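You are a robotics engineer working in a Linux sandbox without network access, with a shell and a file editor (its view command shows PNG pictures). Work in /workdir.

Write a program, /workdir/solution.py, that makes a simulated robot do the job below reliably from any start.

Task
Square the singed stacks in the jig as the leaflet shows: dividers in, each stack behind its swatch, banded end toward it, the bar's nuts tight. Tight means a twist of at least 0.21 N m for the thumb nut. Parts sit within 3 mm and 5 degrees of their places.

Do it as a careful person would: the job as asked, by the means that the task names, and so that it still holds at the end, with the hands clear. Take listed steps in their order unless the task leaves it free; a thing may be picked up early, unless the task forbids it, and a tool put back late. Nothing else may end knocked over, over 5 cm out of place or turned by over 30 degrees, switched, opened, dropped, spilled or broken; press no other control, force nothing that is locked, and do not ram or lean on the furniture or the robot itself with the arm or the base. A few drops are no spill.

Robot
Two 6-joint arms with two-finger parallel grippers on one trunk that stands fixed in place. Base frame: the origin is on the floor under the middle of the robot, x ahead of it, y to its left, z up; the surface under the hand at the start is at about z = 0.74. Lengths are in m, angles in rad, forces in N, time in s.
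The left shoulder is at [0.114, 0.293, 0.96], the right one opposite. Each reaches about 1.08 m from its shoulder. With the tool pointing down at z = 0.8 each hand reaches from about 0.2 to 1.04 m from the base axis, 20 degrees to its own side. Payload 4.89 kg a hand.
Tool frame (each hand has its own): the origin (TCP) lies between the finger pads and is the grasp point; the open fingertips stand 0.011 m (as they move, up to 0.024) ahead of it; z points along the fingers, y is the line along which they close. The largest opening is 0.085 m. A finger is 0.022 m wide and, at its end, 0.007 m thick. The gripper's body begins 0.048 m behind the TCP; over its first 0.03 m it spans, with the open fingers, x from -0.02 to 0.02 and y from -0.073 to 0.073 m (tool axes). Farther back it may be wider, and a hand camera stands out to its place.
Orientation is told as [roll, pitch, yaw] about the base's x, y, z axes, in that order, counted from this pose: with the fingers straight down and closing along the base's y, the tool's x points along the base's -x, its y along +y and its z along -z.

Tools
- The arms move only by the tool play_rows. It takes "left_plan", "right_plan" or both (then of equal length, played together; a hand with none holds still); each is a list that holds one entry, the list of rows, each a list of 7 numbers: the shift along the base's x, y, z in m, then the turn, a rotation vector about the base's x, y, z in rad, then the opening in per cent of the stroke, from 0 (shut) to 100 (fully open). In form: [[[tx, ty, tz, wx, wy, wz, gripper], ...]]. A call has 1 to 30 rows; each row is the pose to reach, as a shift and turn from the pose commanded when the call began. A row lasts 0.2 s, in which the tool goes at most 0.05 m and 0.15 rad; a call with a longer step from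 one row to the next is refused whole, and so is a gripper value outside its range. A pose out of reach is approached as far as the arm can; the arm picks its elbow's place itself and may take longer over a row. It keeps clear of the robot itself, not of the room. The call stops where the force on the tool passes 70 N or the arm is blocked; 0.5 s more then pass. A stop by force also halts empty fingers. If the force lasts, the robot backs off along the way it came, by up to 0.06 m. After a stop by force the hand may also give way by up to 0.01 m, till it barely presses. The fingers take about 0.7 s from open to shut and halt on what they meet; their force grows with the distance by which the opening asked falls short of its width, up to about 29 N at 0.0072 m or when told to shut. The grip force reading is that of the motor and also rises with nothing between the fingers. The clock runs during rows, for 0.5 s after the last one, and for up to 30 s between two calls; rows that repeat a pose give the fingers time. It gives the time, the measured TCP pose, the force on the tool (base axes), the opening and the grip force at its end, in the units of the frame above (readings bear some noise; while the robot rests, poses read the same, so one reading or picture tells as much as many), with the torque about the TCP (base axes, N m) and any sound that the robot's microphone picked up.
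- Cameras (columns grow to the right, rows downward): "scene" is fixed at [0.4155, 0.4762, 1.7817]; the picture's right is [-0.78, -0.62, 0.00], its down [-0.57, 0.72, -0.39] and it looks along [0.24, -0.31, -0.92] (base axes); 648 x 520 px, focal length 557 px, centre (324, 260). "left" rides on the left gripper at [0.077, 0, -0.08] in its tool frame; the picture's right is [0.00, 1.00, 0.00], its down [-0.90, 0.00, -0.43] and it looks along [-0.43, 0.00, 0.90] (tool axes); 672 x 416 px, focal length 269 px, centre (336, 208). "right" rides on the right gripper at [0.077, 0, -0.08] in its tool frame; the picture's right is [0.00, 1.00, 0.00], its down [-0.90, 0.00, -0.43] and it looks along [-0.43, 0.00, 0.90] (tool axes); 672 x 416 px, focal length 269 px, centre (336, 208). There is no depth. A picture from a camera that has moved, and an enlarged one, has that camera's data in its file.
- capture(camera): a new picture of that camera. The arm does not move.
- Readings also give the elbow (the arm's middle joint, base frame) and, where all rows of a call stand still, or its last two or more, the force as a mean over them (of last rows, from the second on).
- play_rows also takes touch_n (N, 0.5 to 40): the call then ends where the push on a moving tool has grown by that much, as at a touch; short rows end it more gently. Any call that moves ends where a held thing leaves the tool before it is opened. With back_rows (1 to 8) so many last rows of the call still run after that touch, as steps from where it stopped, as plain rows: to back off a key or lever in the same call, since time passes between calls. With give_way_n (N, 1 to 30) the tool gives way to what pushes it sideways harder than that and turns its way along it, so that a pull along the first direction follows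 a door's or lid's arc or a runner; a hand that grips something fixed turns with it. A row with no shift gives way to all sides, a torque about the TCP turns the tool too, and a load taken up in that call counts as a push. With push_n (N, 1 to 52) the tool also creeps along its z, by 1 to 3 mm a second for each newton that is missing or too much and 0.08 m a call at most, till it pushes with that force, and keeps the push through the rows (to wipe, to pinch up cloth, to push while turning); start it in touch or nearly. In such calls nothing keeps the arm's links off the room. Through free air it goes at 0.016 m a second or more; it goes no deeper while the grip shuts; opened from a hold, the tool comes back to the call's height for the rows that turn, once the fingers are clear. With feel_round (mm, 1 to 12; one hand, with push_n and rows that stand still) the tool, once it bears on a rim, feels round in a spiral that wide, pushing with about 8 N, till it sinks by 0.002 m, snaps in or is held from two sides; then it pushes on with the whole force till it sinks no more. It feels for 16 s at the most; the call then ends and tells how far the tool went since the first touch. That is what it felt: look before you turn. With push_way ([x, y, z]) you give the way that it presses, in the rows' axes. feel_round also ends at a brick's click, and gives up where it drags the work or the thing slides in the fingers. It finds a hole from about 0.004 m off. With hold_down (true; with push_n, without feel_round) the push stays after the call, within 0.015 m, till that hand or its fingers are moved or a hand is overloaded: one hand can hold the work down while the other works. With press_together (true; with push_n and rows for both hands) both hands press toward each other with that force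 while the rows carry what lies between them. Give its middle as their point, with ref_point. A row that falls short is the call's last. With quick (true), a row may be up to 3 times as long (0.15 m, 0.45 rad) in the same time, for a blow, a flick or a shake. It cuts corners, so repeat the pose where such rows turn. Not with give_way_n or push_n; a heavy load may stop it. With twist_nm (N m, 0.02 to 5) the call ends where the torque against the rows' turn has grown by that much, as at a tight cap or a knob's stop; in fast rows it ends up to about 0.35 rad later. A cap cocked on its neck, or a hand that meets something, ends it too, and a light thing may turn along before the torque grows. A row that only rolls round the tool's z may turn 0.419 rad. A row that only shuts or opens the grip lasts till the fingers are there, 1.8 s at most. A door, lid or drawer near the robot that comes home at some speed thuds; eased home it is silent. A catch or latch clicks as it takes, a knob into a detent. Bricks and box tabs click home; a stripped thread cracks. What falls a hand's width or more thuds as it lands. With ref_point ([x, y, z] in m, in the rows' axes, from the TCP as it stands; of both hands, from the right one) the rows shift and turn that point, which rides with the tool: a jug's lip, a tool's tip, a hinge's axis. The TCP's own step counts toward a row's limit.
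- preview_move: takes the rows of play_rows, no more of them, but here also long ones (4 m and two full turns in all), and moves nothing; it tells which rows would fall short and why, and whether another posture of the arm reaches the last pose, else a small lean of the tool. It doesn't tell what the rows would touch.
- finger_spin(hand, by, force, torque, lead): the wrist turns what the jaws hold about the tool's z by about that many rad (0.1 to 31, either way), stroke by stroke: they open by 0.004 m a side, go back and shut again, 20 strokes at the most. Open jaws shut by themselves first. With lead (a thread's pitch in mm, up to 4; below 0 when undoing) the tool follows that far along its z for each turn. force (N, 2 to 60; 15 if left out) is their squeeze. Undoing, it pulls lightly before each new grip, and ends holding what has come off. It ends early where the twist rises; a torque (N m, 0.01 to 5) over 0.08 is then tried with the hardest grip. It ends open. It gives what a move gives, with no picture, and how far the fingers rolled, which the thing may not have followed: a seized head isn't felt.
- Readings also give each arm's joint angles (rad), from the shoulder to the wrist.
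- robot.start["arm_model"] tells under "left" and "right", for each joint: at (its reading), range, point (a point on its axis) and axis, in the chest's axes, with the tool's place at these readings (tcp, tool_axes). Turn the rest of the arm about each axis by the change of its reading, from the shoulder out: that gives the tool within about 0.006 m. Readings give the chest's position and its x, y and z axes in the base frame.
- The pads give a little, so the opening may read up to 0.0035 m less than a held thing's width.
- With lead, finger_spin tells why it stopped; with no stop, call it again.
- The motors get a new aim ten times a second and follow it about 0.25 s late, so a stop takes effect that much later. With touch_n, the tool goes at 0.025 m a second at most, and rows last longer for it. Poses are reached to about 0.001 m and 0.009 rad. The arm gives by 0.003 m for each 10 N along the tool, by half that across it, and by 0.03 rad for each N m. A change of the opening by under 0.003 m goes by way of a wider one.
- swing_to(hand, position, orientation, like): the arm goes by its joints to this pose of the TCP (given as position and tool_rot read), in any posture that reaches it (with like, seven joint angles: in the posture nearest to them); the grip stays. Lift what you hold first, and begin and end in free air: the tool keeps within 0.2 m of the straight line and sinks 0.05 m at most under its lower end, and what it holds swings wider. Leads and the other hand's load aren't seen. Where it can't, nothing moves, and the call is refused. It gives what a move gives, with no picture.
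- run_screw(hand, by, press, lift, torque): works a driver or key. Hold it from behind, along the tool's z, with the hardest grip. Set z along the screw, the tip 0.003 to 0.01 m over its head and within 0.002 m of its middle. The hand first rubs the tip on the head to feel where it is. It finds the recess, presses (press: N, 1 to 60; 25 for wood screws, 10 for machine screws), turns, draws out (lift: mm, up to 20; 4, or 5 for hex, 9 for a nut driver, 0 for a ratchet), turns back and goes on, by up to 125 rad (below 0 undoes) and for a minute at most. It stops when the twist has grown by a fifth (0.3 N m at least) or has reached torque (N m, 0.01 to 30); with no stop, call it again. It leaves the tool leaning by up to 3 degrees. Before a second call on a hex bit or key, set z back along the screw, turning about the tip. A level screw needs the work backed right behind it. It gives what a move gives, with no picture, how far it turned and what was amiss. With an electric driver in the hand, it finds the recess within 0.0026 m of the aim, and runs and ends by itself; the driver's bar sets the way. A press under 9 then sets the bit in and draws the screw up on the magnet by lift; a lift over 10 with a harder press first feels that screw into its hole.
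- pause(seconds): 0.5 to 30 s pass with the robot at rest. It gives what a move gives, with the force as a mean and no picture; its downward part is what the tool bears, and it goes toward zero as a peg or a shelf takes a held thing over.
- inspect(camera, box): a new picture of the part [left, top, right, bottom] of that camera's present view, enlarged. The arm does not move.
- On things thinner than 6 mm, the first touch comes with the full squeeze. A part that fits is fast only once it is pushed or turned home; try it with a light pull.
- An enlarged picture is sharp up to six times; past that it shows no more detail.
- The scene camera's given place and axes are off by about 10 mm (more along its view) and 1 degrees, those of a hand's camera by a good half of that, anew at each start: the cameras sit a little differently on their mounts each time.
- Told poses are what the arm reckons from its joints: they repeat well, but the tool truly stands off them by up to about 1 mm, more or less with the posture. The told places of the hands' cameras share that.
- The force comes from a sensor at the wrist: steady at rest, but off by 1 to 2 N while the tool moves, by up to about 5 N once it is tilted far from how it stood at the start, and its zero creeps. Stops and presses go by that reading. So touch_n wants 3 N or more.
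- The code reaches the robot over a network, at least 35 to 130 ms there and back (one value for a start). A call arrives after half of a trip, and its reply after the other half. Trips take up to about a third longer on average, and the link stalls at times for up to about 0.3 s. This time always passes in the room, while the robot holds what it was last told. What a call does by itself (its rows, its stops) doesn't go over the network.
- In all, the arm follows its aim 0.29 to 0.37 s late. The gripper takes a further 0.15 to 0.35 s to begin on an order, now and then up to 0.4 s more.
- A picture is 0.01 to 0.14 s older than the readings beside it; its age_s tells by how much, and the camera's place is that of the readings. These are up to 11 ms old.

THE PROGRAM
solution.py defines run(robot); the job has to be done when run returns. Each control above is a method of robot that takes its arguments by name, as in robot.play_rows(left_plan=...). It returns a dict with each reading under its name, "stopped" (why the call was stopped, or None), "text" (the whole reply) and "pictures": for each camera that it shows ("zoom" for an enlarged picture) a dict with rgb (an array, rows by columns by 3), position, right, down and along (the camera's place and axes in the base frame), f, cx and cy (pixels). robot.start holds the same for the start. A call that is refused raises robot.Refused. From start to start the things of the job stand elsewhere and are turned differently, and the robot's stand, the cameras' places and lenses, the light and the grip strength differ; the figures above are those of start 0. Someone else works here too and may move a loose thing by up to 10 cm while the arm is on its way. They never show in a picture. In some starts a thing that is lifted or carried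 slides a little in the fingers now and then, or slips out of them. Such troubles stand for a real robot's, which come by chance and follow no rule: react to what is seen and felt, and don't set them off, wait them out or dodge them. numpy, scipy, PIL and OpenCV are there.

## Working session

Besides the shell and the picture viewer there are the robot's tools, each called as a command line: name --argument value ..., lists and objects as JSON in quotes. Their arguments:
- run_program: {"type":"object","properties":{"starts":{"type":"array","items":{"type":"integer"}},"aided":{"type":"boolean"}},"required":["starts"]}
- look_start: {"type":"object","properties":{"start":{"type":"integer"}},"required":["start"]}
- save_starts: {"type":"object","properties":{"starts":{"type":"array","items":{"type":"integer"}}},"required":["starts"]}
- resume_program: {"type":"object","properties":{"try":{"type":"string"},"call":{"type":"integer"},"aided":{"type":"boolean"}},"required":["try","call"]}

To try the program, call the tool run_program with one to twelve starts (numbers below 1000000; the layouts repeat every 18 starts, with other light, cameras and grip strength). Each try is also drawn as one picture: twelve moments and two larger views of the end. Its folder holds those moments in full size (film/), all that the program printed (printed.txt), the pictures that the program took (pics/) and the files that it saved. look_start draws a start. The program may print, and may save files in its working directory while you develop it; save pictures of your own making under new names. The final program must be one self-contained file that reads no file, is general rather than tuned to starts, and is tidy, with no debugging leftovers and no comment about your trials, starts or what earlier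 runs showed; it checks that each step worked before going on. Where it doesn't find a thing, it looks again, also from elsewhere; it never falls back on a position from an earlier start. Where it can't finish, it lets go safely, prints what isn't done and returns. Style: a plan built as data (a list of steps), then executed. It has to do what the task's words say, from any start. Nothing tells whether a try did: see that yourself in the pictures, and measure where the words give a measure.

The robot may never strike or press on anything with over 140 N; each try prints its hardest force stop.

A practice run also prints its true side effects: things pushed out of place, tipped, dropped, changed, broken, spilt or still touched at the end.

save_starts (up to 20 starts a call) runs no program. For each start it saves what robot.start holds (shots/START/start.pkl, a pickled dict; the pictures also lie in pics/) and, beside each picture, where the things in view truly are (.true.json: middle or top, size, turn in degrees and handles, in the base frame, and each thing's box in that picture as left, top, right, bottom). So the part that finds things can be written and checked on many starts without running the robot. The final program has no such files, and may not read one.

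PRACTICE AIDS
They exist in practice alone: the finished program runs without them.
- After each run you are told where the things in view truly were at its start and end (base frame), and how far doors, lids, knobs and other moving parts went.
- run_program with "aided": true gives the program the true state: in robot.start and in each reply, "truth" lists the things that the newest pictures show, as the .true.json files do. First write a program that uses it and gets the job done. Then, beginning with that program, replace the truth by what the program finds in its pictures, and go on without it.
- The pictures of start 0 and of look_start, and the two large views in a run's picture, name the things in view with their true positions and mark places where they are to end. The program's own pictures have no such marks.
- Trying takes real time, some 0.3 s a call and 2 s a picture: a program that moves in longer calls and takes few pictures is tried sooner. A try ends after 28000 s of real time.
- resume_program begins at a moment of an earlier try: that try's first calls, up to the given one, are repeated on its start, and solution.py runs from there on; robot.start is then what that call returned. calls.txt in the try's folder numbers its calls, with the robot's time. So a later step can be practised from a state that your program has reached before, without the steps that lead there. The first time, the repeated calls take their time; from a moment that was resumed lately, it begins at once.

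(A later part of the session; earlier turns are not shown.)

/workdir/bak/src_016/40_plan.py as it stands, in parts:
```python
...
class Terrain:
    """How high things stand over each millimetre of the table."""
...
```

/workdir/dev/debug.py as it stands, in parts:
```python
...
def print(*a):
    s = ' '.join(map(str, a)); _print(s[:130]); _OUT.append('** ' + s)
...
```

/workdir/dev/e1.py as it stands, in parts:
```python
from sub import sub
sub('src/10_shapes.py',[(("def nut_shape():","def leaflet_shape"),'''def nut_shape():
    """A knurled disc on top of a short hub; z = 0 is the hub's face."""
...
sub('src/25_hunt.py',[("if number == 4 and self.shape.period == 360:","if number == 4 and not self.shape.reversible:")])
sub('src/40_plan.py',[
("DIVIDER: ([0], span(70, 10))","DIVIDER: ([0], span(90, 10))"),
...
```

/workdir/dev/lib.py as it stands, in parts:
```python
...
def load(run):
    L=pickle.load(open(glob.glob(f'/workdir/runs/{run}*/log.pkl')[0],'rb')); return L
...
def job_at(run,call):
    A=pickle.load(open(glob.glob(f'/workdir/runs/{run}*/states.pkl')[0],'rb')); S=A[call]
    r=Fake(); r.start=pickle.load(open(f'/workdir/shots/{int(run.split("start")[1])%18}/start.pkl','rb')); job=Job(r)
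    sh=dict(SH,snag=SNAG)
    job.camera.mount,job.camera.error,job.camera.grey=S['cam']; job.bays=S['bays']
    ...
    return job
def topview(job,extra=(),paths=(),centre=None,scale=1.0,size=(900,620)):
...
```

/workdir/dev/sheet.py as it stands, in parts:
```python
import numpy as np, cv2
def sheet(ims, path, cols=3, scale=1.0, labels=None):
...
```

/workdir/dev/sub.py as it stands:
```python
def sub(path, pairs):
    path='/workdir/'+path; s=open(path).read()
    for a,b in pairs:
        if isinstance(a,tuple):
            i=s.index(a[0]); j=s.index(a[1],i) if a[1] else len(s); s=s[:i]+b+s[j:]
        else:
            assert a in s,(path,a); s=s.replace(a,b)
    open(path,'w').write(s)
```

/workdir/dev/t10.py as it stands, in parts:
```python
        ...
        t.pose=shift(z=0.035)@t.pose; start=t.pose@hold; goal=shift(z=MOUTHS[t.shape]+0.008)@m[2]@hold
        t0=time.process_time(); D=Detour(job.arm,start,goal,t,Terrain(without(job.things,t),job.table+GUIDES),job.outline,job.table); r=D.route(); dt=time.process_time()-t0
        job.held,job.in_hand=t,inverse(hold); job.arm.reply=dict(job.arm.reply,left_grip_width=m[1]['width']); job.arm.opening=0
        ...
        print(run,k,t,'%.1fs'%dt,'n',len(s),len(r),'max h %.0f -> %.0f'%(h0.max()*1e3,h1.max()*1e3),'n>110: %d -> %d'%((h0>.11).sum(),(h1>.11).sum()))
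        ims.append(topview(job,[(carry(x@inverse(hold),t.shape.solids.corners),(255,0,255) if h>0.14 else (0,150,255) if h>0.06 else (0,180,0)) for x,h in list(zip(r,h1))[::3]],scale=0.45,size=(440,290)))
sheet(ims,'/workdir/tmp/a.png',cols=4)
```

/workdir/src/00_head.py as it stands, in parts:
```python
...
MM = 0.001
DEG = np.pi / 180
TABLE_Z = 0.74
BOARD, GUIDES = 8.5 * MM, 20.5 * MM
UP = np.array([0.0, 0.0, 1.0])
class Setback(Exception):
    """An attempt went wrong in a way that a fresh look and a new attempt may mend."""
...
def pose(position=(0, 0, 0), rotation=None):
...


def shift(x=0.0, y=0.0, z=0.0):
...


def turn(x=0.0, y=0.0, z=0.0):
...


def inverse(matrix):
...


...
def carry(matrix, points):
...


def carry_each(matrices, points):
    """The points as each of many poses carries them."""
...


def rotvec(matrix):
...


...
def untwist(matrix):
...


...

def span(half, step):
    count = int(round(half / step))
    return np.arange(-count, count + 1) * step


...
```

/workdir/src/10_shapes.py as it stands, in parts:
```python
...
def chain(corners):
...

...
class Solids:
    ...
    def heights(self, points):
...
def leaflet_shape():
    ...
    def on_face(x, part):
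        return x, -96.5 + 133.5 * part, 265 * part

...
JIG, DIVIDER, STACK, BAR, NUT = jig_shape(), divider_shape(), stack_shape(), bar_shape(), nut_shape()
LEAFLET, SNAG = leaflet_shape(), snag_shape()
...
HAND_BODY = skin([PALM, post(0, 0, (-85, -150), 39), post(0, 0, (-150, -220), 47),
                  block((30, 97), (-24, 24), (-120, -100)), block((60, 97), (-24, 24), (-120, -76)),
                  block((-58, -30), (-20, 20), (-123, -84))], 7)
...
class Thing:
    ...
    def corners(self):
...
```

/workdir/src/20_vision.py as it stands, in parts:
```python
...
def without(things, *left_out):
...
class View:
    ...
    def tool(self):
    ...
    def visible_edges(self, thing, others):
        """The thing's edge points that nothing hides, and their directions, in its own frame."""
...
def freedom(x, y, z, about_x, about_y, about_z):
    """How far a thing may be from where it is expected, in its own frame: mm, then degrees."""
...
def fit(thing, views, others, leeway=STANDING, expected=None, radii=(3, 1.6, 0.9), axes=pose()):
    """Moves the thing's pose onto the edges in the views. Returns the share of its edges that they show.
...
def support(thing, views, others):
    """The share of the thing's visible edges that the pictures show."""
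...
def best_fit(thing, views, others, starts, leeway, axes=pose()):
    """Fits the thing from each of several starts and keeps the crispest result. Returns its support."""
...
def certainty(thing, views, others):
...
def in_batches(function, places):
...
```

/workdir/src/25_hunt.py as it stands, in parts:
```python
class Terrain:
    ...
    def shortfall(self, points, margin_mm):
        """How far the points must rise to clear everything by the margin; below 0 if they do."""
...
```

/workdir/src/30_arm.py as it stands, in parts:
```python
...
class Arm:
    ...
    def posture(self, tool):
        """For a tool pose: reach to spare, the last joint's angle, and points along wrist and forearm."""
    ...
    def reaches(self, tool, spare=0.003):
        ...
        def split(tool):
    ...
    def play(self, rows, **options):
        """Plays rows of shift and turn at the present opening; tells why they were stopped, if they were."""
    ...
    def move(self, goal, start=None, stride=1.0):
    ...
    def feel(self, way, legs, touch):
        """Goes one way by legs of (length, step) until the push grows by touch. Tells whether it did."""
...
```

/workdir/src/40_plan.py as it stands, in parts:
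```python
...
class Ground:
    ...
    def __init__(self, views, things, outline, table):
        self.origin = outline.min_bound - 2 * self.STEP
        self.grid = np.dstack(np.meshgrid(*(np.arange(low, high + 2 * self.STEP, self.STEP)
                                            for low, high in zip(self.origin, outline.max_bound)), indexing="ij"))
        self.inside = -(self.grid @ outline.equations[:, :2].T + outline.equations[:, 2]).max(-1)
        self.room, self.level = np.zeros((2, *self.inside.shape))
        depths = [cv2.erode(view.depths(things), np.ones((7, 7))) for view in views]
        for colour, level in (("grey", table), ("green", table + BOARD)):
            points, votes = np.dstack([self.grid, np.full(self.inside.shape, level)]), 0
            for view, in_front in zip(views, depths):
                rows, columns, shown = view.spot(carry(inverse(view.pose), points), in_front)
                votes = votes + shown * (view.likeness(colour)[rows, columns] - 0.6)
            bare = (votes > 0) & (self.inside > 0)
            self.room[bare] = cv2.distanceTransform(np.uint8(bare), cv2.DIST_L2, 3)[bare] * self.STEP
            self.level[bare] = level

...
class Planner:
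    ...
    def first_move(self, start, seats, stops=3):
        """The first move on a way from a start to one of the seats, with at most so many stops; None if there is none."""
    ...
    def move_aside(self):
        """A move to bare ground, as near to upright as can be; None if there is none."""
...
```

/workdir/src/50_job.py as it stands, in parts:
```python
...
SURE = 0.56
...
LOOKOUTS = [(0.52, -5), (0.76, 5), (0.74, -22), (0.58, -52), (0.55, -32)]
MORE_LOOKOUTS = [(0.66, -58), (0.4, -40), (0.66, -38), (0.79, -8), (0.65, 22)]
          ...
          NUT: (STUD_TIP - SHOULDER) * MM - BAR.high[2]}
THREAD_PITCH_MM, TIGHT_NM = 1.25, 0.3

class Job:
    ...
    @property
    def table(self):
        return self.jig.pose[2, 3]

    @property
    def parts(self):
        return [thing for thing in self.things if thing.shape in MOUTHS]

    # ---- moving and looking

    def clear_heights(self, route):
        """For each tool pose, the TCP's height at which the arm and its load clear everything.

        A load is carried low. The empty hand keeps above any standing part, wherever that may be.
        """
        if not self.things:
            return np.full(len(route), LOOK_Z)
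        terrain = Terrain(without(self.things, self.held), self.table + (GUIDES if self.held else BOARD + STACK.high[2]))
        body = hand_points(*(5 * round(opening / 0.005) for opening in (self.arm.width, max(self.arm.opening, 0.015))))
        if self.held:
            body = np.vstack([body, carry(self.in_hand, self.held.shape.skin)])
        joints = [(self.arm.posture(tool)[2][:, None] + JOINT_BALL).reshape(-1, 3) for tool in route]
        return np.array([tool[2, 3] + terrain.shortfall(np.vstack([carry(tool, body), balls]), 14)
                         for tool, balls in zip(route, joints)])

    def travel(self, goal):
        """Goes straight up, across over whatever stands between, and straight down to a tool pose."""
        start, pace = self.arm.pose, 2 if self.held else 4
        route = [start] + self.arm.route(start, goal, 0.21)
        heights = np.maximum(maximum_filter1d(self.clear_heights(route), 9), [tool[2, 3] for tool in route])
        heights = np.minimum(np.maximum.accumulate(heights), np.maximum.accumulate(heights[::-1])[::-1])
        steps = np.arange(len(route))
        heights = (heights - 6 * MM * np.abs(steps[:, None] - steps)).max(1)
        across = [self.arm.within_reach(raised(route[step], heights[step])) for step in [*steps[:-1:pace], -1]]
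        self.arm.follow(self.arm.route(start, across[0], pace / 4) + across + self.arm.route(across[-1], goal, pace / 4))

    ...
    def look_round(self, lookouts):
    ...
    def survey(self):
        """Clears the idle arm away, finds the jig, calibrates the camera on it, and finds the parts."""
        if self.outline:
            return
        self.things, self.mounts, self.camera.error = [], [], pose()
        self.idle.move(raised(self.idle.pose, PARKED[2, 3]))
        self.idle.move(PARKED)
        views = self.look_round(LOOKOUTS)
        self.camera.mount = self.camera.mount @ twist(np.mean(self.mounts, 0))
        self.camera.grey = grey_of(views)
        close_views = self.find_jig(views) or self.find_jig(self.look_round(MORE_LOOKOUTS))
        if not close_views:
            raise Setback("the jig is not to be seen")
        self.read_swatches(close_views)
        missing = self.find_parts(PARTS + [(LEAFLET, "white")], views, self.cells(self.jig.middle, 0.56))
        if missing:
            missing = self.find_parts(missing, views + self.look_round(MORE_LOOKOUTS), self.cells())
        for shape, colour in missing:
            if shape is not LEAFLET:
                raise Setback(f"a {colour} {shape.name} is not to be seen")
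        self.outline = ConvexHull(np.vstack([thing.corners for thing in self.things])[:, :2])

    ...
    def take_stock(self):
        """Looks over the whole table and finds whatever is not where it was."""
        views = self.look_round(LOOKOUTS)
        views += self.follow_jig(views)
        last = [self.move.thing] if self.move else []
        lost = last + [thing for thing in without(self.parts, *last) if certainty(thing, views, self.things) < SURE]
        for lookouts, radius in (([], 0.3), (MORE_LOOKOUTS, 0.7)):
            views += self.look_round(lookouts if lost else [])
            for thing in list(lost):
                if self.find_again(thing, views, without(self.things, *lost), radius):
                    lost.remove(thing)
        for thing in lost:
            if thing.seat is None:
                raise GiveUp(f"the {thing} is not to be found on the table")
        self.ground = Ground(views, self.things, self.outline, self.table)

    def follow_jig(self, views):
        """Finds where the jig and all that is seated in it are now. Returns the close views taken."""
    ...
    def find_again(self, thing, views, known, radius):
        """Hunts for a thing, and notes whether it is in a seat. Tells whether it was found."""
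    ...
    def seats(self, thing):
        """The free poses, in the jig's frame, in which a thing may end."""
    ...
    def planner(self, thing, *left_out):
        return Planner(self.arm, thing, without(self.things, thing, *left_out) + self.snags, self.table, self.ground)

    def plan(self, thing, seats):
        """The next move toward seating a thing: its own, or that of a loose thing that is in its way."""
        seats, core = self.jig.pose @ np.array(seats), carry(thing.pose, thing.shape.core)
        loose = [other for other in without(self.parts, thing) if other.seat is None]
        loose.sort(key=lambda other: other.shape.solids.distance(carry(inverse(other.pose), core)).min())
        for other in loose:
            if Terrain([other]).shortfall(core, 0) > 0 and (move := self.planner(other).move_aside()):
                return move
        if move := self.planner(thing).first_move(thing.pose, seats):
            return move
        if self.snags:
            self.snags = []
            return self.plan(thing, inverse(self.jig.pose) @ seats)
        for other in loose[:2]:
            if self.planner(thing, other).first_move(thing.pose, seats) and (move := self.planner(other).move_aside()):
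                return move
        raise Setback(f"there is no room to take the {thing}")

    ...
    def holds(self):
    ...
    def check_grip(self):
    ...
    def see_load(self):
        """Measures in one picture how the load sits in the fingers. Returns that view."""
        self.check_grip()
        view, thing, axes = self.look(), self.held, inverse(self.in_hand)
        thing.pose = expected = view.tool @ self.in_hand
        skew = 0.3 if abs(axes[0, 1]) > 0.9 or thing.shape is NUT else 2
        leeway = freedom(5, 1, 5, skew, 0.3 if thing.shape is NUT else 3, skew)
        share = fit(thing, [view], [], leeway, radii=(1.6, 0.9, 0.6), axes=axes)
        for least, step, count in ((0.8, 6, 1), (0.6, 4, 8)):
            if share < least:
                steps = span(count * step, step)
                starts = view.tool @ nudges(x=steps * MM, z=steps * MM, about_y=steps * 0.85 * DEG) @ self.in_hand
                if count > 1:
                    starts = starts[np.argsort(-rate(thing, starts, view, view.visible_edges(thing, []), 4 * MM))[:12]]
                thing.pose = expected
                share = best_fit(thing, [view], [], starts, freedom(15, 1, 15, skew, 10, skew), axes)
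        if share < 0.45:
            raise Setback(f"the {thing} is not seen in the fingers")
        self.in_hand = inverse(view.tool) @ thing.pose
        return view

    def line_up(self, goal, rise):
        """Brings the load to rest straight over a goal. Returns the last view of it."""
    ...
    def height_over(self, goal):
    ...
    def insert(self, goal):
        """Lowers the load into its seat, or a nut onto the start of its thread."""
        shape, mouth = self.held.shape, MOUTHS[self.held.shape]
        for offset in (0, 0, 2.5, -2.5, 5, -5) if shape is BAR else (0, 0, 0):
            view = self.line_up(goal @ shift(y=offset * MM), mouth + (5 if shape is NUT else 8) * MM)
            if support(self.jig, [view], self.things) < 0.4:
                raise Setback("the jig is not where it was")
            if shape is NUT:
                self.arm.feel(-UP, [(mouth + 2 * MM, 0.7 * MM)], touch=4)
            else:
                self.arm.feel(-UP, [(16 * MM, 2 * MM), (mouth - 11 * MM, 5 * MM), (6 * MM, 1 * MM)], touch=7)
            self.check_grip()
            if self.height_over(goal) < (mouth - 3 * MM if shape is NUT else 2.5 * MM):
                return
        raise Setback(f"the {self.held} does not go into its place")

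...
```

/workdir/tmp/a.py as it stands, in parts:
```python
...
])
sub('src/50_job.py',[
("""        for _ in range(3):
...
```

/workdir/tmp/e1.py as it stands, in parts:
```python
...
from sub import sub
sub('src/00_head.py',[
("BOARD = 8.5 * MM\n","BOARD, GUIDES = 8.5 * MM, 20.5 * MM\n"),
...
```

View /workdir/tmp/a.png

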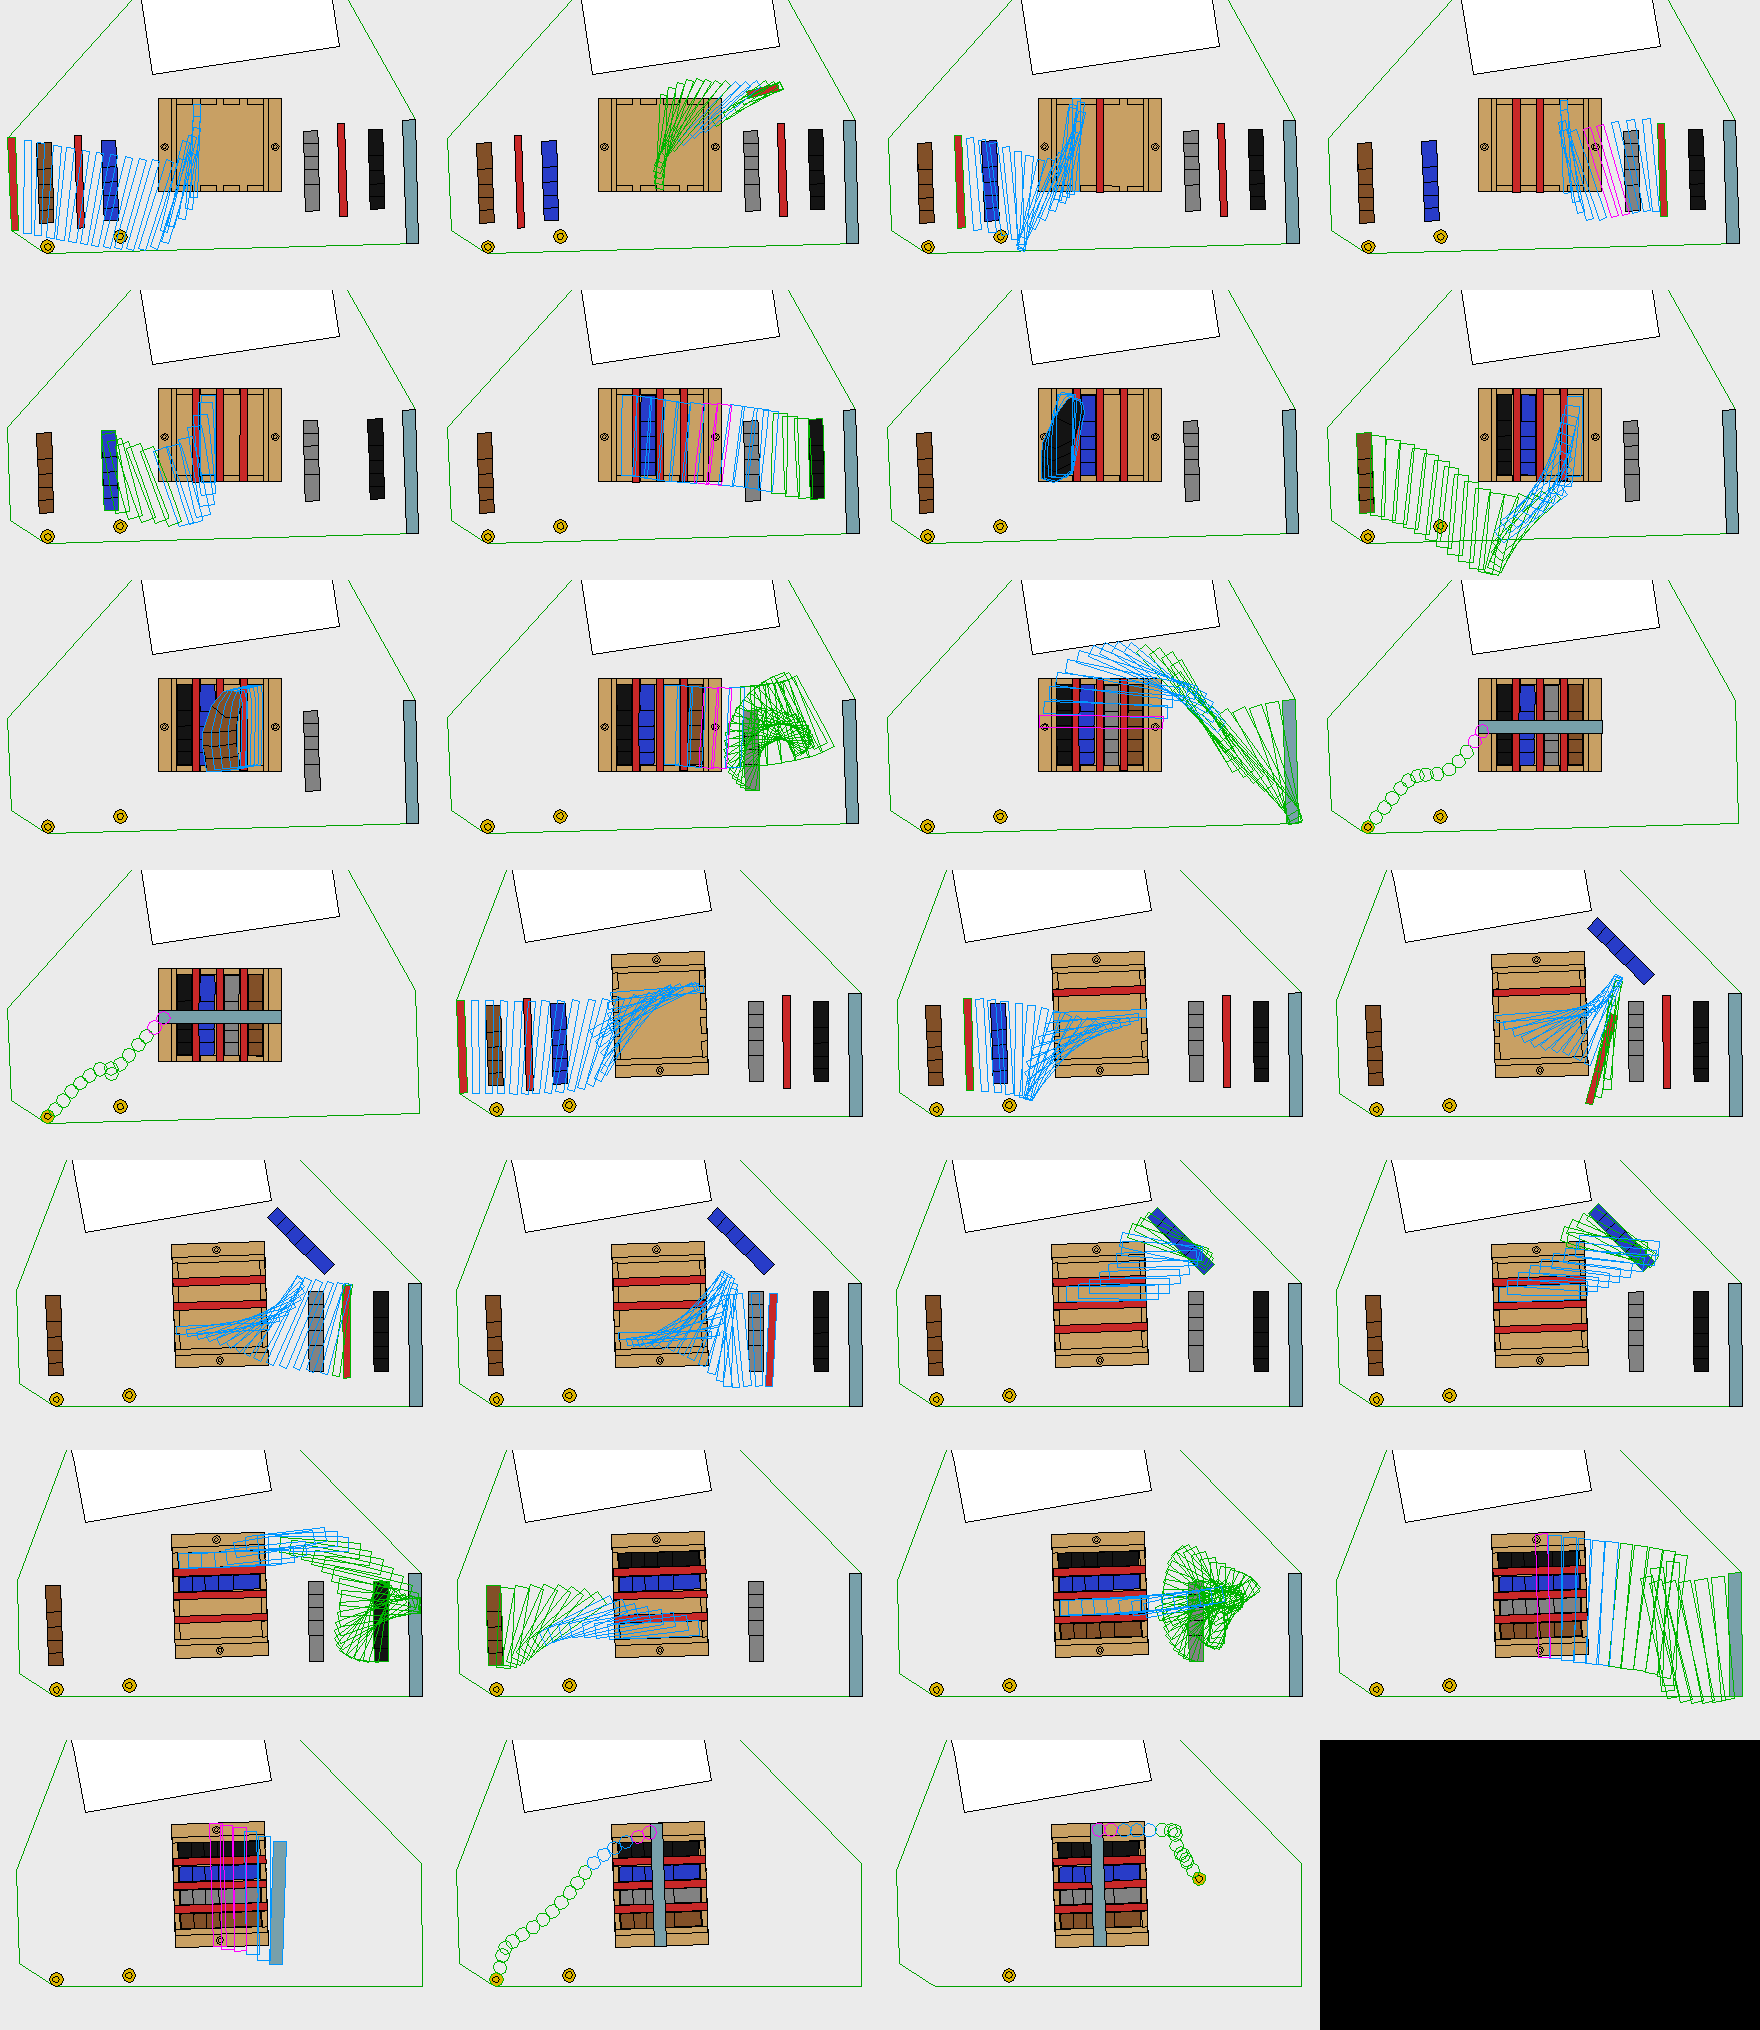

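```bash
cd /workdir/dev && cat > ../src/45_route.py <<'E'
def arch(heights):
    """The lowest heights over these that first only rise and then only fall."""
    return np.minimum(np.maximum.accumulate(heights, -1), np.maximum.accumulate(heights[..., ::-1], -1)[..., ::-1])


def underside(points, step):
    """Of the points over each square of this size, the lowest."""
    points = points[np.argsort(points[:, 2])]
    return points[np.unique(np.floor(points[:, :2] / step), axis=0, return_index=True)[1]]


def depth_inside(outline, points):
    return -(points[..., :2] @ outline.equations[:, :2].T + outline.equations[:, 2]).max(-1)


class Detour:
    """Bends a straight carry so that the load stays low, beside the studs and well over the table."""

    WAVES = np.array([1, 2, 3, 4])

    def __init__(self, arm, start, goal, load, terrain, outline, table):
        self.arm, self.terrain, self.outline, self.table = arm, terrain, outline, table
        self.line = np.array([start] + arm.route(start, goal, 0.03))
        self.stops = np.linspace(0, len(self.line) - 1, 32).astype(int)
        self.rolls = np.array([arm.posture(tool)[1] for tool in self.line[self.stops]])
        sole = underside(carry(start, load), 16 * MM)
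        sole[:, 2] = sole[:, 2].min()
        self.rim = carry(inverse(start), sole[ConvexHull(sole[:, :2], qhull_options="QJ").vertices])
        self.body = carry(inverse(start), np.vstack([sole, underside(carry(start, HAND_BODY), 35 * MM)]))

    def bent(self, bends, stops):
        """For each set of bends (waves by x, y and yaw): the tool's poses at these stops, and their yaws off the line."""
        offsets = np.sin(np.pi * np.outer(stops / stops[-1], self.WAVES)) @ bends
        tools, yaws = np.tile(self.line[stops], (len(bends), 1, 1, 1)), offsets[..., 2]
        turns = Rotation.from_rotvec(np.outer(yaws, UP)).as_matrix().reshape(*yaws.shape, 3, 3)
        tools[..., :3, :3] = turns @ tools[..., :3, :3]
        tools[..., :2, 3] += offsets[..., :2]
        tools[:, 1:-1, 2, 3] = self.line[[0, -1], 2, 3].min()
        return tools, yaws

    def risks(self, bends):
        """For each set of bends, the way's length, weighted by the harm that a fall would do."""
        tools, yaws = self.bent(bends, self.stops)
        rises = self.terrain.shortfall(carry_each(tools.reshape(-1, 4, 4), self.body), 18).reshape(yaws.shape)
        tools[..., 2, 3] = arch(tools[..., 2, 3] + np.maximum(rises, 0))
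        rims = carry_each(tools.reshape(-1, 4, 4), self.rim).reshape(*yaws.shape, -1, 3)
        falls, inside = rims[..., 2].min(2) - self.table, depth_inside(self.outline, rims).min(2)
        harms = 1 + (falls / 0.06) ** 2 + 15 * (falls > 0.155) + 4 * np.logaddexp(0, (0.6 * falls - inside) / 0.012)
        turns = np.linalg.norm(np.diff(tools[..., :3, :3], axis=1), axis=(2, 3))
        lengths = np.hypot(np.linalg.norm(np.diff(tools[..., :3, 3], axis=1), axis=2), 0.1 * turns)
        out = np.linalg.norm(tools[..., :2, 3] - self.arm.base[:2], axis=2)
        awkward = out > max(*out[0, [0, -1]], 0.82) + 5 * MM
        awkward |= np.abs(self.rolls + yaws) > max(*np.abs(self.rolls), 2.5) + 0.01
        return (lengths * (harms[:, 1:] + harms[:, :-1])).sum(1) * (1 + awkward.sum(1))

    def best_bends(self):
        random, kept = np.random.default_rng(0), np.zeros((1, len(self.WAVES), 3))
        for spread, tries, keep in ((1, 1500, 30), (0.4, 30, 15), (0.25, 40, 8), (0.15, 50, 4), (0.1, 80, 2), (0.05, 100, 1)):
            steps = random.normal(size=(tries, *kept.shape)) * spread * np.outer(1 / self.WAVES, [0.08, 0.08, 0.9])
            steps[0] = 0
            bends = (kept + steps).reshape(-1, *kept.shape[1:])
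            risks = in_batches(self.risks, bends)
            winners = np.arange(tries) if len(kept) == 1 else risks.reshape(tries, -1).argmin(0) * len(kept) + np.arange(len(kept))
            kept = bends[winners[np.argsort(risks[winners])[:keep]]]
        return kept

    def route(self):
        """Tool poses about a centimetre apart along the best way found, or along the line if the arm cannot follow that."""
        best = self.best_bends()
        for bends in (best, 0 * best):
            tools = self.bent(bends, np.arange(len(self.line)))[0][0]
            steps = [np.hypot(np.linalg.norm(b[:2, 3] - a[:2, 3]) / 0.009, np.linalg.norm(rotvec(b @ inverse(a))) / 0.055)
                     for a, b in chain(tools)]
            route = [*tools[np.unique(np.floor(np.cumsum([0, *steps])), return_index=True)[1]], tools[-1]]
            if all(self.arm.reaches(tool, -0.01) for tool in route):
                break
        return route


E
sed -i 's/Detour(job.arm,start,goal,t,/Detour(job.arm,start,goal,carry(inverse(hold),t.shape.skin),/; s/scale=0.45,size=(440,290)/scale=0.36,size=(360,230)/; s/cols=4/cols=4/' t10.py; python3 t10.py 017_start3 017_start7 | cut -c10-
```

```text
3 24 red divider 0.5s n 47 87 max h 163 -> 128 n>110: 37 -> 18
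3 86 red divider 0.4s n 100 48 max h 80 -> 80 n>110: 0 -> 0
3 104 red divider 0.4s n 31 74 max h 163 -> 113 n>110: 21 -> 10
3 121 red divider 0.5s n 27 65 max h 163 -> 111 n>110: 18 -> 3
3 139 blue stack 0.6s n 28 57 max h 159 -> 97 n>110: 9 -> 0
3 156 black stack 0.5s n 48 80 max h 150 -> 132 n>110: 35 -> 12
3 203 black stack 0.7s n 34 15 max h 92 -> 102 n>110: 0 -> 0
3 221 brown stack 0.5s n 53 69 max h 157 -> 133 n>110: 20 -> 19
3 297 brown stack 0.7s n 25 18 max h 106 -> 106 n>110: 0 -> 0
3 314 grey stack 0.5s n 110 97 max h 147 -> 133 n>110: 83 -> 14
3 336 steel bar 0.5s n 55 65 max h 163 -> 163 n>110: 28 -> 29
3 356 brass nut 0.3s n 41 42 max h 163 -> 163 n>110: 17 -> 6
3 432 brass nut 0.3s n 41 43 max h 163 -> 163 n>110: 17 -> 8
7 24 red divider 0.4s n 56 65 max h 128 -> 128 n>110: 36 -> 12
7 45 red divider 0.4s n 56 56 max h 128 -> 106 n>110: 32 -> 0
7 165 red divider 0.4s n 46 40 max h 163 -> 67 n>110: 9 -> 0
7 191 red divider 0.4s n 55 49 max h 163 -> 127 n>110: 34 -> 15
7 228 red divider 0.4s n 53 52 max h 163 -> 127 n>110: 38 -> 14
7 248 blue stack 0.4s n 30 34 max h 163 -> 97 n>110: 5 -> 0
7 285 blue stack 0.4s n 31 36 max h 163 -> 111 n>110: 6 -> 1
7 303 black stack 0.5s n 55 82 max h 133 -> 133 n>110: 41 -> 18
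7 323 brown stack 0.5s n 56 54 max h 100 -> 96 n>110: 0 -> 0
7 342 grey stack 0.6s n 162 109 max h 134 -> 97 n>110: 81 -> 0
7 363 steel bar 0.6s n 51 55 max h 163 -> 163 n>110: 21 -> 10
7 400 steel bar 0.6s n 22 24 max h 163 -> 163 n>110: 12 -> 11
7 421 brass nut 0.3s n 55 59 max h 164 -> 164 n>110: 23 -> 15
7 572 brass nut 0.3s n 32 36 max h 163 -> 163 n>110: 14 -> 9
```

View /workdir/tmp/a.png

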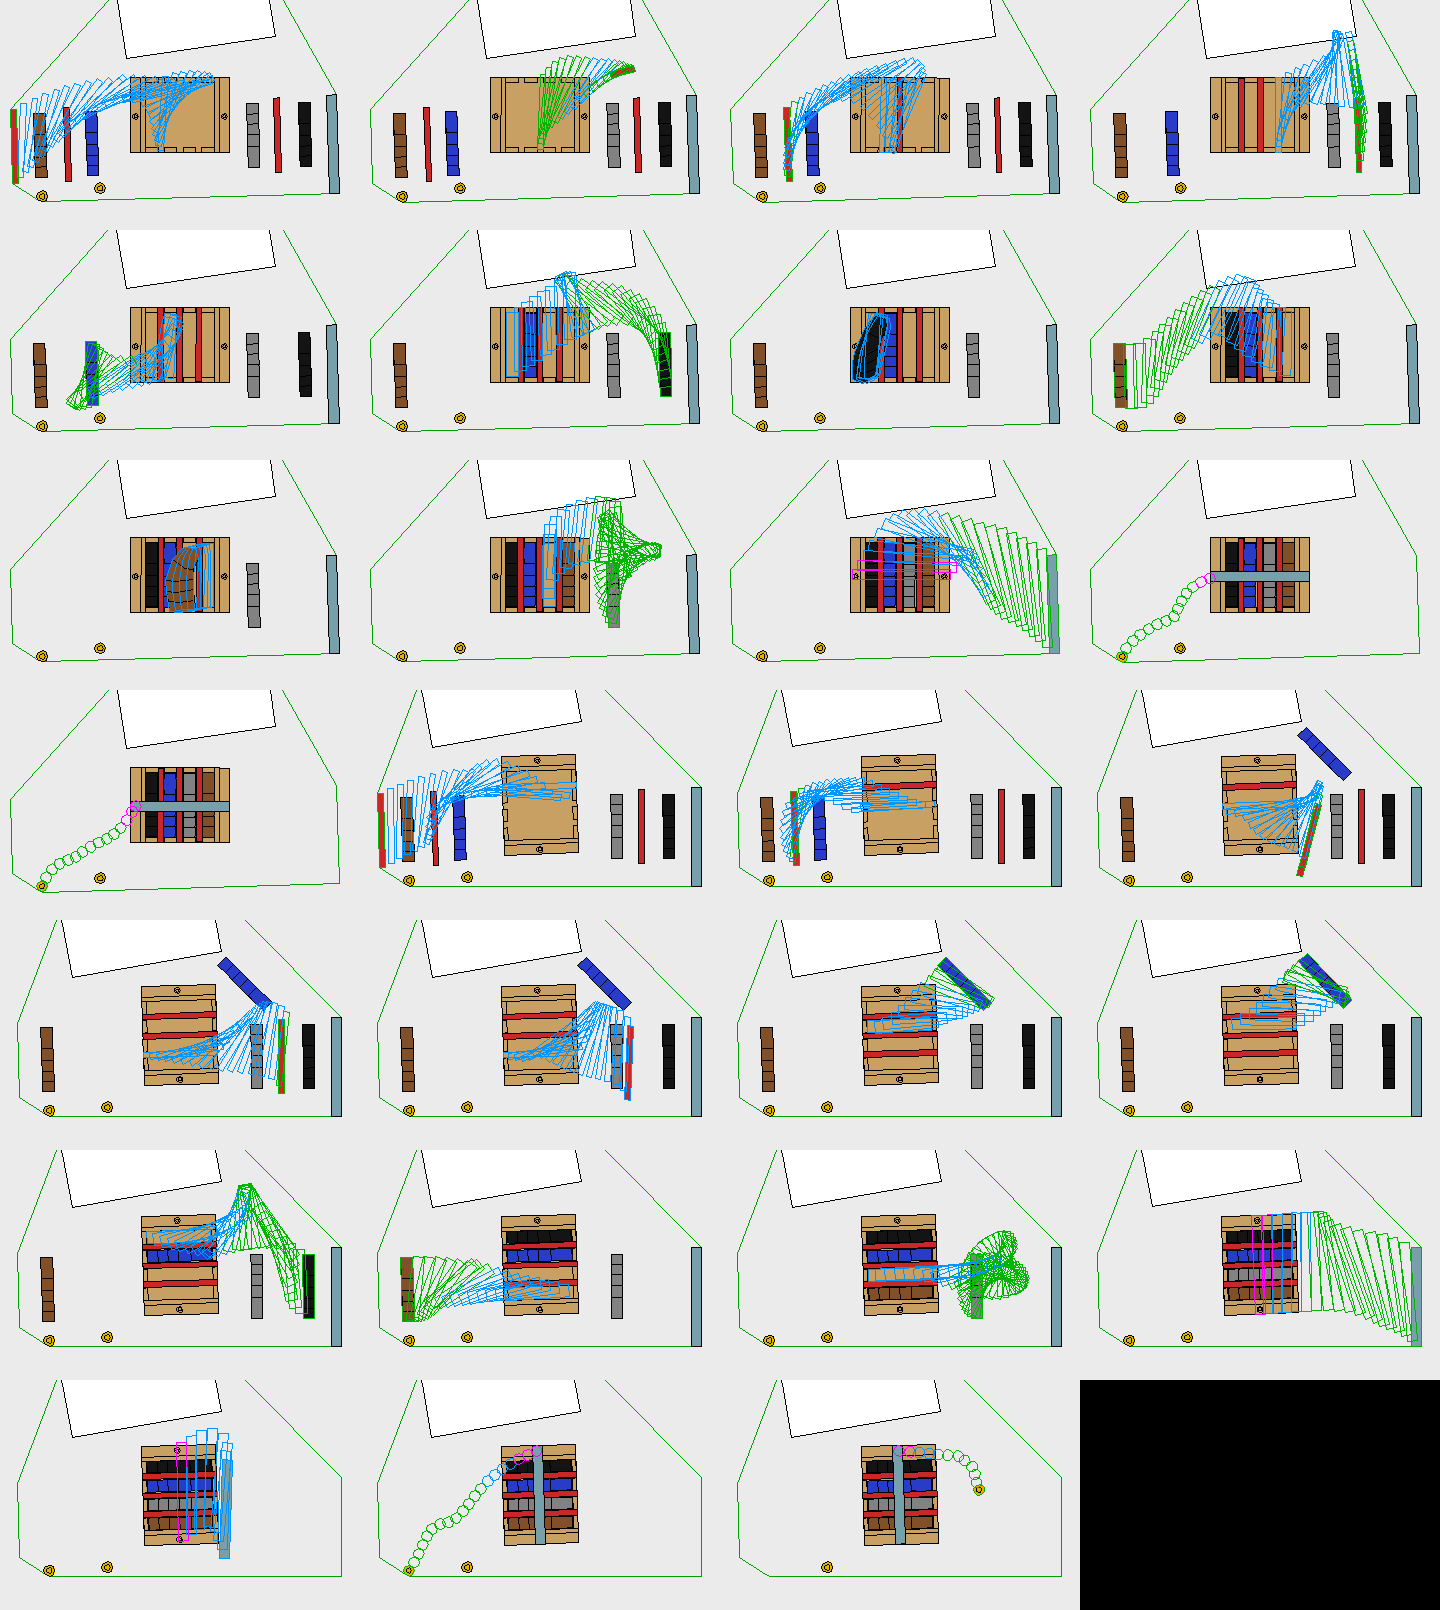

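```bash
cd /workdir/dev && cat > t11.py <<'E'
from lib import *
for f in sorted(glob.glob('/workdir/runs/01[67]*/log.pkl')):
    s=int(f.split('start')[1].split('/')[0]); L=pickle.load(open(f,'rb')); lf=[p for n,c,p in L[-1]['things'] if n=='leaflet']
    tr=[t for g in glob.glob(f'../shots/{s%18}/pics/*.true.json') for t in json.load(open(g))['things'] if t['name']=='squaring leaflet']
    if lf and tr: t=tr[0]; print(s,untwist(inverse(shift(*t['centre'][:2],TABLE_Z)@turn(z=t['yaw']*DEG))@lf[0])/freedom(1,1,1,1,1,1),t['size'])
    else: print(s,len(lf),len(tr))
E
python3 t11.py; grep -n -A14 "^== plan at call 356" ../runs/017_start3/log.txt | cut -c1-220;  sed -n '/^== plan at call 356/,/^== recover/p' ../runs/017_start3/log.txt | tail -22 | cut -c1-200
```

```text
25 1 0
27 [-1.18 -1.56 -0.47 -3.17  0.11  0.19] [0.42, 0.193, 0.265]
28 [-2.21 12.03 -0.94 -0.01  0.2   2.94] [0.42, 0.193, 0.265]
30 1 0
31 [-4.9  13.1   0.38  0.02 -0.04 -3.47] [0.42, 0.193, 0.265]
32 [-0.56  1.31 -1.92 -2.6   0.23  0.32] [0.42, 0.193, 0.265]
33 [-1.33  8.6   5.14 -0.34  0.05  0.01] [0.42, 0.193, 0.265]
34 1 0
39 [ 0.12  0.63 -0.37 -2.8   0.1   0.2 ] [0.42, 0.193, 0.265]
0 [ 0.12  1.41  0.17 -3.04  0.03  0.52] [0.42, 0.193, 0.265]
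3 [ 0.71 10.92  1.54 -0.1   0.11  0.34] [0.42, 0.193, 0.265]
4 [ 0.39 -1.34 -0.59 -3.33 -0.09  0.4 ] [0.42, 0.193, 0.265]
7 1 0
493:== plan at call 356
494-  plan 0.5s MOVE brass nut c=0.9 w=29 tip=[0. 0. 4.] lean=0>0 seat
495-   [356] t=1102 play l [26]  p=[869.5 586.3 878.9] w=85.2 F=[ 0.1  0.1 -1.5] T=[-2.  0.  0.]  
496-   [357] pic 106
497-  fit brass nut v[106] sup=1.00 tint=1.00 d=[ 0.3  0.2 -0.1  0.   0.   0. ]
498-   [358] t=1103 play l [3]  p=[870.8 586.9 878.7] w=38.0 F=[ 0.2  0.4 -1.8] T=[-7.  2. -1.]  
499-   [359] t=1105 play l [4]  p=[870.8 586.9 878.7] w=38.0 F=[ 0.2  0.3 -1.9] T=[-7.  2.  0.]  
500-   [360] t=1110 play l [21] {'touch_n': 6} p=[870.5 586.7 775.9] w=38.0 F=[ 0.2  0.6 -1.5] T=[-10.   2.   1.]  
501-   [361] t=1112 play l [4]  p=[870.4 586.7 776. ] w=30.0 F=[ 0.4  0.4 -1.2] T=[-8.  8.  1.]  
502-   [362] t=1114 play l [8] {'touch_n': 12} p=[870.2 586.6 811.1] w=30.0 F=[ 0.2  0.3 -2.5] T=[-5.  3.  0.]  
503-   [363] t=1120 play l [26]  p=[844.3 245.1 921.8] w=30.0 F=[ 0.5  0.9 -1.7] T=[-14.   6.   1.]  
504-   [364] pic 107
505-  fit brass nut v[107] sup=0.96 tint=1.00 d=[-0.9 -0.3 -0.1 -0.   0.   0. ]
506-  load slid [-0.1 -0.9  0.1  0.   0.  -0. ] jigsup=0.86
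507-   [365] t=1122 play l [3]  p=[844.3 245.2 921.9] w=30.0 F=[ 0.8  1.  -1.8] T=[-16.  10.   1.]  
   [361] t=1112 play l [4]  p=[870.4 586.7 776. ] w=30.0 F=[ 0.4  0.4 -1.2] T=[-8.  8.  1.]  
   [362] t=1114 play l [8] {'touch_n': 12} p=[870.2 586.6 811.1] w=30.0 F=[ 0.2  0.3 -2.5] T=[-5.  3.  0.]  
   [363] t=1120 play l [26]  p=[844.3 245.1 921.8] w=30.0 F=[ 0.5  0.9 -1.7] T=[-14.   6.   1.]  
   [364] pic 107
  fit brass nut v[107] sup=0.96 tint=1.00 d=[-0.9 -0.3 -0.1 -0.   0.   0. ]
  load slid [-0.1 -0.9  0.1  0.   0.  -0. ] jigsup=0.86
   [365] t=1122 play l [3]  p=[844.3 245.2 921.9] w=30.0 F=[ 0.8  1.  -1.8] T=[-16.  10.   1.]  
   [366] t=1125 play l [26] {'touch_n': 4} p=[844.8 245.8 915.8] w=30.0 F=[ 0.3  1.6 -2.7] T=[-11.  10.   0.] stopped in row 14 (left hand): the force on the tool changed by as much as was asked; the 
   [367] t=1128 play l [7]  p=[845.5 244.8 921.5] w=30.0 F=[ 0.6  0.6 -1.6] T=[-10.   9.   1.]  
   [368] pic 108
  fit brass nut v[108] sup=0.86 tint=1.00 d=[-0. -0. -0.  0. -0. -0.]
  load slid [-0.1 -0.9  0.1  0.   0.   0. ] jigsup=0.85
   [369] t=1129 play l [3]  p=[845.2 244.8 922. ] w=30.0 F=[ 0.4  0.4 -2. ] T=[-7.  5.  1.]  
   [370] t=1132 play l [26] {'touch_n': 4} p=[845.2 245.6 916.5] w=30.0 F=[-0.2  1.5 -1.3] T=[-6.  9.  0.] stopped in row 13 (left hand): the force on the tool changed by as much as was asked; the com
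   [371] t=1135 play l [7]  p=[845.3 244.2 921.8] w=30.0 F=[ 0.6  0.9 -2.1] T=[-15.   9.   1.]  
   [372] pic 109
  fit brass nut v[109] sup=0.93 tint=1.00 d=[-0.  0. -0.  0. -0. -0.]
  load slid [-0.  -0.9  0.1 -0.   0.   0. ] jigsup=0.82
   [373] t=1136 play l [3]  p=[845.7 245.3 921.4] w=30.0 F=[ 0.7  0.6 -2.1] T=[-10.  10.   1.]  
   [374] t=1140 play l [26] {'touch_n': 4} p=[845.2 245.7 916.1] w=30.0 F=[-0.4  0.8 -1.2] T=[-5. 11.  1.] stopped in row 13 (left hand): the force on the tool changed by as much as was asked; the com
** thumb nuts tight: the brass nut does not go into its place
== recover at call 375
```

```bash
cd /workdir/dev && cat > e2.py <<'E'
from sub import sub
sub('src/10_shapes.py',[("return x, -96.5 + 133.5 * part, 265 * part","return x, -96.5 + 148 * part, 265 * part")])
sub('src/40_plan.py',[("self.inside = -(self.grid @ outline.equations[:, :2].T + outline.equations[:, 2]).max(-1)","self.inside = depth_inside(outline, self.grid)")])
sub('src/45_route.py',[(("def depth_inside","class Detour"),"")])
sub('src/00_head.py',[("def span(half, step):",'''def depth_inside(outline, points):
    """How far inside a convex outline on the level the points lie."""
    return -(points[..., :2] @ outline.equations[:, :2].T + outline.equations[:, 2]).max(-1)


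def span(half, step):''')])
sub('src/50_job.py',[
("    # ---- moving and looking\n",'''    def obstacles(self, *left_out):
        """The things, with some more room in front of the leaflet."""
        guards = [replace(thing, pose=thing.pose @ shift(side, -25 * MM)) for thing in self.things if thing.shape is LEAFLET
                  for side in (-15 * MM, 15 * MM)]
        return without(self.things, *left_out) + guards

    # ---- moving and looking
'''),
("terrain = Terrain(without(self.things, self.held), self.table + (GUIDES","terrain = Terrain(self.obstacles(self.held), self.table + (GUIDES"),
(("        start, pace = self.arm.pose, 2 if self.held else 4","        steps = np.arange(len(route))"),'''        start, pace = self.arm.pose, 2 if self.held else 4
        if self.held and np.linalg.norm((goal - start)[:2, 3]) > 0.04:
            terrain, load = Terrain(self.obstacles(self.held), self.table + GUIDES), carry(self.in_hand, self.held.shape.skin)
            route = Detour(self.arm, start, goal, load, terrain, self.outline, self.table).route()
        else:
            route = [start] + self.arm.route(start, goal, 0.21)
        heights = arch(np.maximum(maximum_filter1d(self.clear_heights(route), 2 * pace + 1), [tool[2, 3] for tool in route]))
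'''),
("heights = (heights - 6 * MM * np.abs(steps[:, None] - steps)).max(1)","heights = (heights - 24 * MM / pace * np.abs(steps[:, None] - steps)).max(1)"),
("without(self.things, thing, *left_out) + self.snags","self.obstacles(thing, *left_out) + self.snags"),
(("        views = self.look_round(LOOKOUTS)\n        views += self.follow_jig","        for thing in lost:\n            if thing.seat is None"),'''        def doubtful(thing):
            handled = self.move is not None and thing is self.move.thing
            return handled or certainty(thing, views, self.things) < (SURE if thing.seat is None else SURE / 2)

        views = self.look_round(LOOKOUTS)
        views += self.follow_jig(views)
        lost = sorted(filter(doubtful, self.parts), key=lambda thing: thing.seat is not None)
        for lookouts, radius in (([], 0.3), (MORE_LOOKOUTS, 0.7)):
            views += self.look_round(lookouts if lost else [])
            for thing in list(lost):
                others = [other for other in without(self.things, thing) if other not in lost or other.seat is not None]
                if not doubtful(thing) or self.find_again(thing, views, others, radius):
                    lost.remove(thing)
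'''),
(("        for other in loose[:2]:","        raise Setback(f\"there is no room"),'''        for count in (1, 2, 3):
            for blockers in itertools.combinations(loose[:3], count):
                if self.planner(thing, *blockers).first_move(thing.pose, seats):
                    for other in blockers:
                        if move := self.planner(other).move_aside():
                            return move
'''),
("share = fit(thing, [view], [], leeway,","share = fit(thing, [view], self.things, leeway,"),
("view.visible_edges(thing, []), 4 * MM))[:12]]","view.visible_edges(thing, self.things), 4 * MM))[:12]]"),
("share = best_fit(thing, [view], [], starts,","share = best_fit(thing, [view], self.things, starts,"),
(("        for offset in (0, 0, 2.5, -2.5, 5, -5) if shape is BAR","        raise Setback(f\"the {self.held} does not go into"),'''        for offset in AIMS[shape]:
            view = self.line_up(goal @ shift(*np.multiply(offset, MM)), mouth + (5 if shape is NUT else 8) * MM)
            if support(self.jig, [view], self.things) < 0.4:
                raise Setback("the jig is not where it was")
            home = mouth - 3 * MM if shape is NUT else 2.5 * MM
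            if shape is NUT:
                self.arm.feel(-UP, [(mouth + 2 * MM, 0.7 * MM)], touch=4)
                if self.holds() and self.height_over(goal) > home:
                    self.arm.play([[0] * 6] * 2, push_n=8, feel_round=3)
            else:
                self.arm.feel(-UP, [(16 * MM, 2 * MM), (mouth - 11 * MM, 5 * MM), (6 * MM, 1 * MM)], touch=7)
            self.check_grip()
            if self.height_over(goal) < home:
                return
'''),
("THREAD_PITCH_MM, TIGHT_NM",'''# Where to aim in one try after another: mm across and along the seat.
AIMS = {DIVIDER: [(0, 0), (0, 0), (1, 0), (-1, 0)], STACK: [(0, 0), (0, 0), (1.5, 0), (-1.5, 0)], NUT: [(0, 0)] * 3,
        BAR: [(0, 0), (0, 0), (0, 2.5), (0, -2.5), (0, 5), (0, -5)]}
THREAD_PITCH_MM, TIGHT_NM'''),
])
E
python3 e2.py && cat > t12.py <<'E'
from lib import *
# stress test of the planner on things that lie flat at random places
run,call,kind,N=sys.argv[1],int(sys.argv[2]),sys.argv[3],int(sys.argv[4])
rng=np.random.default_rng(1); ims=[]; res=[]
for n in range(N):
    job=job_at(run,call); t=[t for t in job.parts if t.seat is None and (t.colour==kind or t.shape.name==kind)][0]; others=without(job.things,t)
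    T=Terrain(others,job.table)
    while True:
        p=job.jig.pose[:3,3]+turn(z=-135*DEG)[:3,:3]@[rng.uniform(-.33,.33),rng.uniform(-.1,.17),0]
        st=turn(z=-135*DEG+rng.normal()*0.6+np.pi*rng.integers(2))@turn(y=rng.choice([-1,1])*np.pi/2)
        if t.shape is NUT: st=turn(z=rng.uniform(0,6.3))@turn(x=rng.choice([1,2])*np.pi/2)
        t.pose=shift(*p)@st@shift(*-t.shape.middle); t.pose=shift(z=job.table+0.004-t.corners[:,2].min())@t.pose
        if T.shortfall(carry(t.pose,t.shape.skin),1)<0: break
    t0=time.process_time(); steps=[]
    try:
        for k in range(7):
            m=job.plan(t,job.seats(t)); steps.append(m.thing.colour[:3]+'%.0f'%m.cost)
            if k==0: im=topview(job,scale=0.36,size=(360,230))
            m.thing.pose=m.goal
            if m.final: break
    except Setback as e:
        steps.append('NONE'); ims.append(topview(job,scale=0.36,size=(360,230)))
    print(n,'%.0fs'%(time.process_time()-t0),*steps,end=' | ',flush=True)
if ims: sheet(ims,f'/workdir/tmp/{kind}.png',cols=4)
E
(python3 t12.py 017_start3 63 divider 16 > ../tmp/o1 2>&1 &); python3 t12.py 017_start3 203 brown 16; sleep 20; echo; cat ../tmp/o1
```

```text
0 25s bro6 bro4 bro3 | 1 8s bro6 bro5 | 2 19s bro9 bro6 bro5 | 3 62s NONE | 4 16s bro8 bro3 bro2 | 5 26s bro8 bro6 bro3 bro2 | 6 11s bro7 bro5 | 7 21s bro6 bro3 bro2 | 8 20s bro8 bro6 bro5 | 9 10s bro6 bro5 | 10 27s bro8 bro3 bro2 | 11 30s bro6 bro4 bro3 | 12 22s bro8 bro6 bro5 | 13 67s NONE | 14 18s bro7 bro3 bro2 | 15 17s bro7 bro3 bro2 | 
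0 3s red6 red2 | 1 9s red6 red2 | 2 5s red7 red5 | 3 23s NONE | 4 2s red5 red2 | 5 1s red7 red2 | 6 5s red6 red2 | 7 2s red6 red2 | 8 17s red8 red2 | 9 23s NONE | 10 19s red6 red3 | 11 7s red6 red3 | 12 2s red8 red3 | 13 2s red5 red2 | 14 7s red9 red5 red2 | 15 4s red6 red5 | 
```

```bash
cd /workdir/tmp && python3 -c "
import cv2,numpy as np
a,b=cv2.imread('divider.png')[:,:720],cv2.imread('brown.png')[:,:720]
cv2.imwrite('a.png',cv2.resize(np.vstack([a,b]),None,fx=1.5,fy=1.5))"
```

```text
(no output)
```

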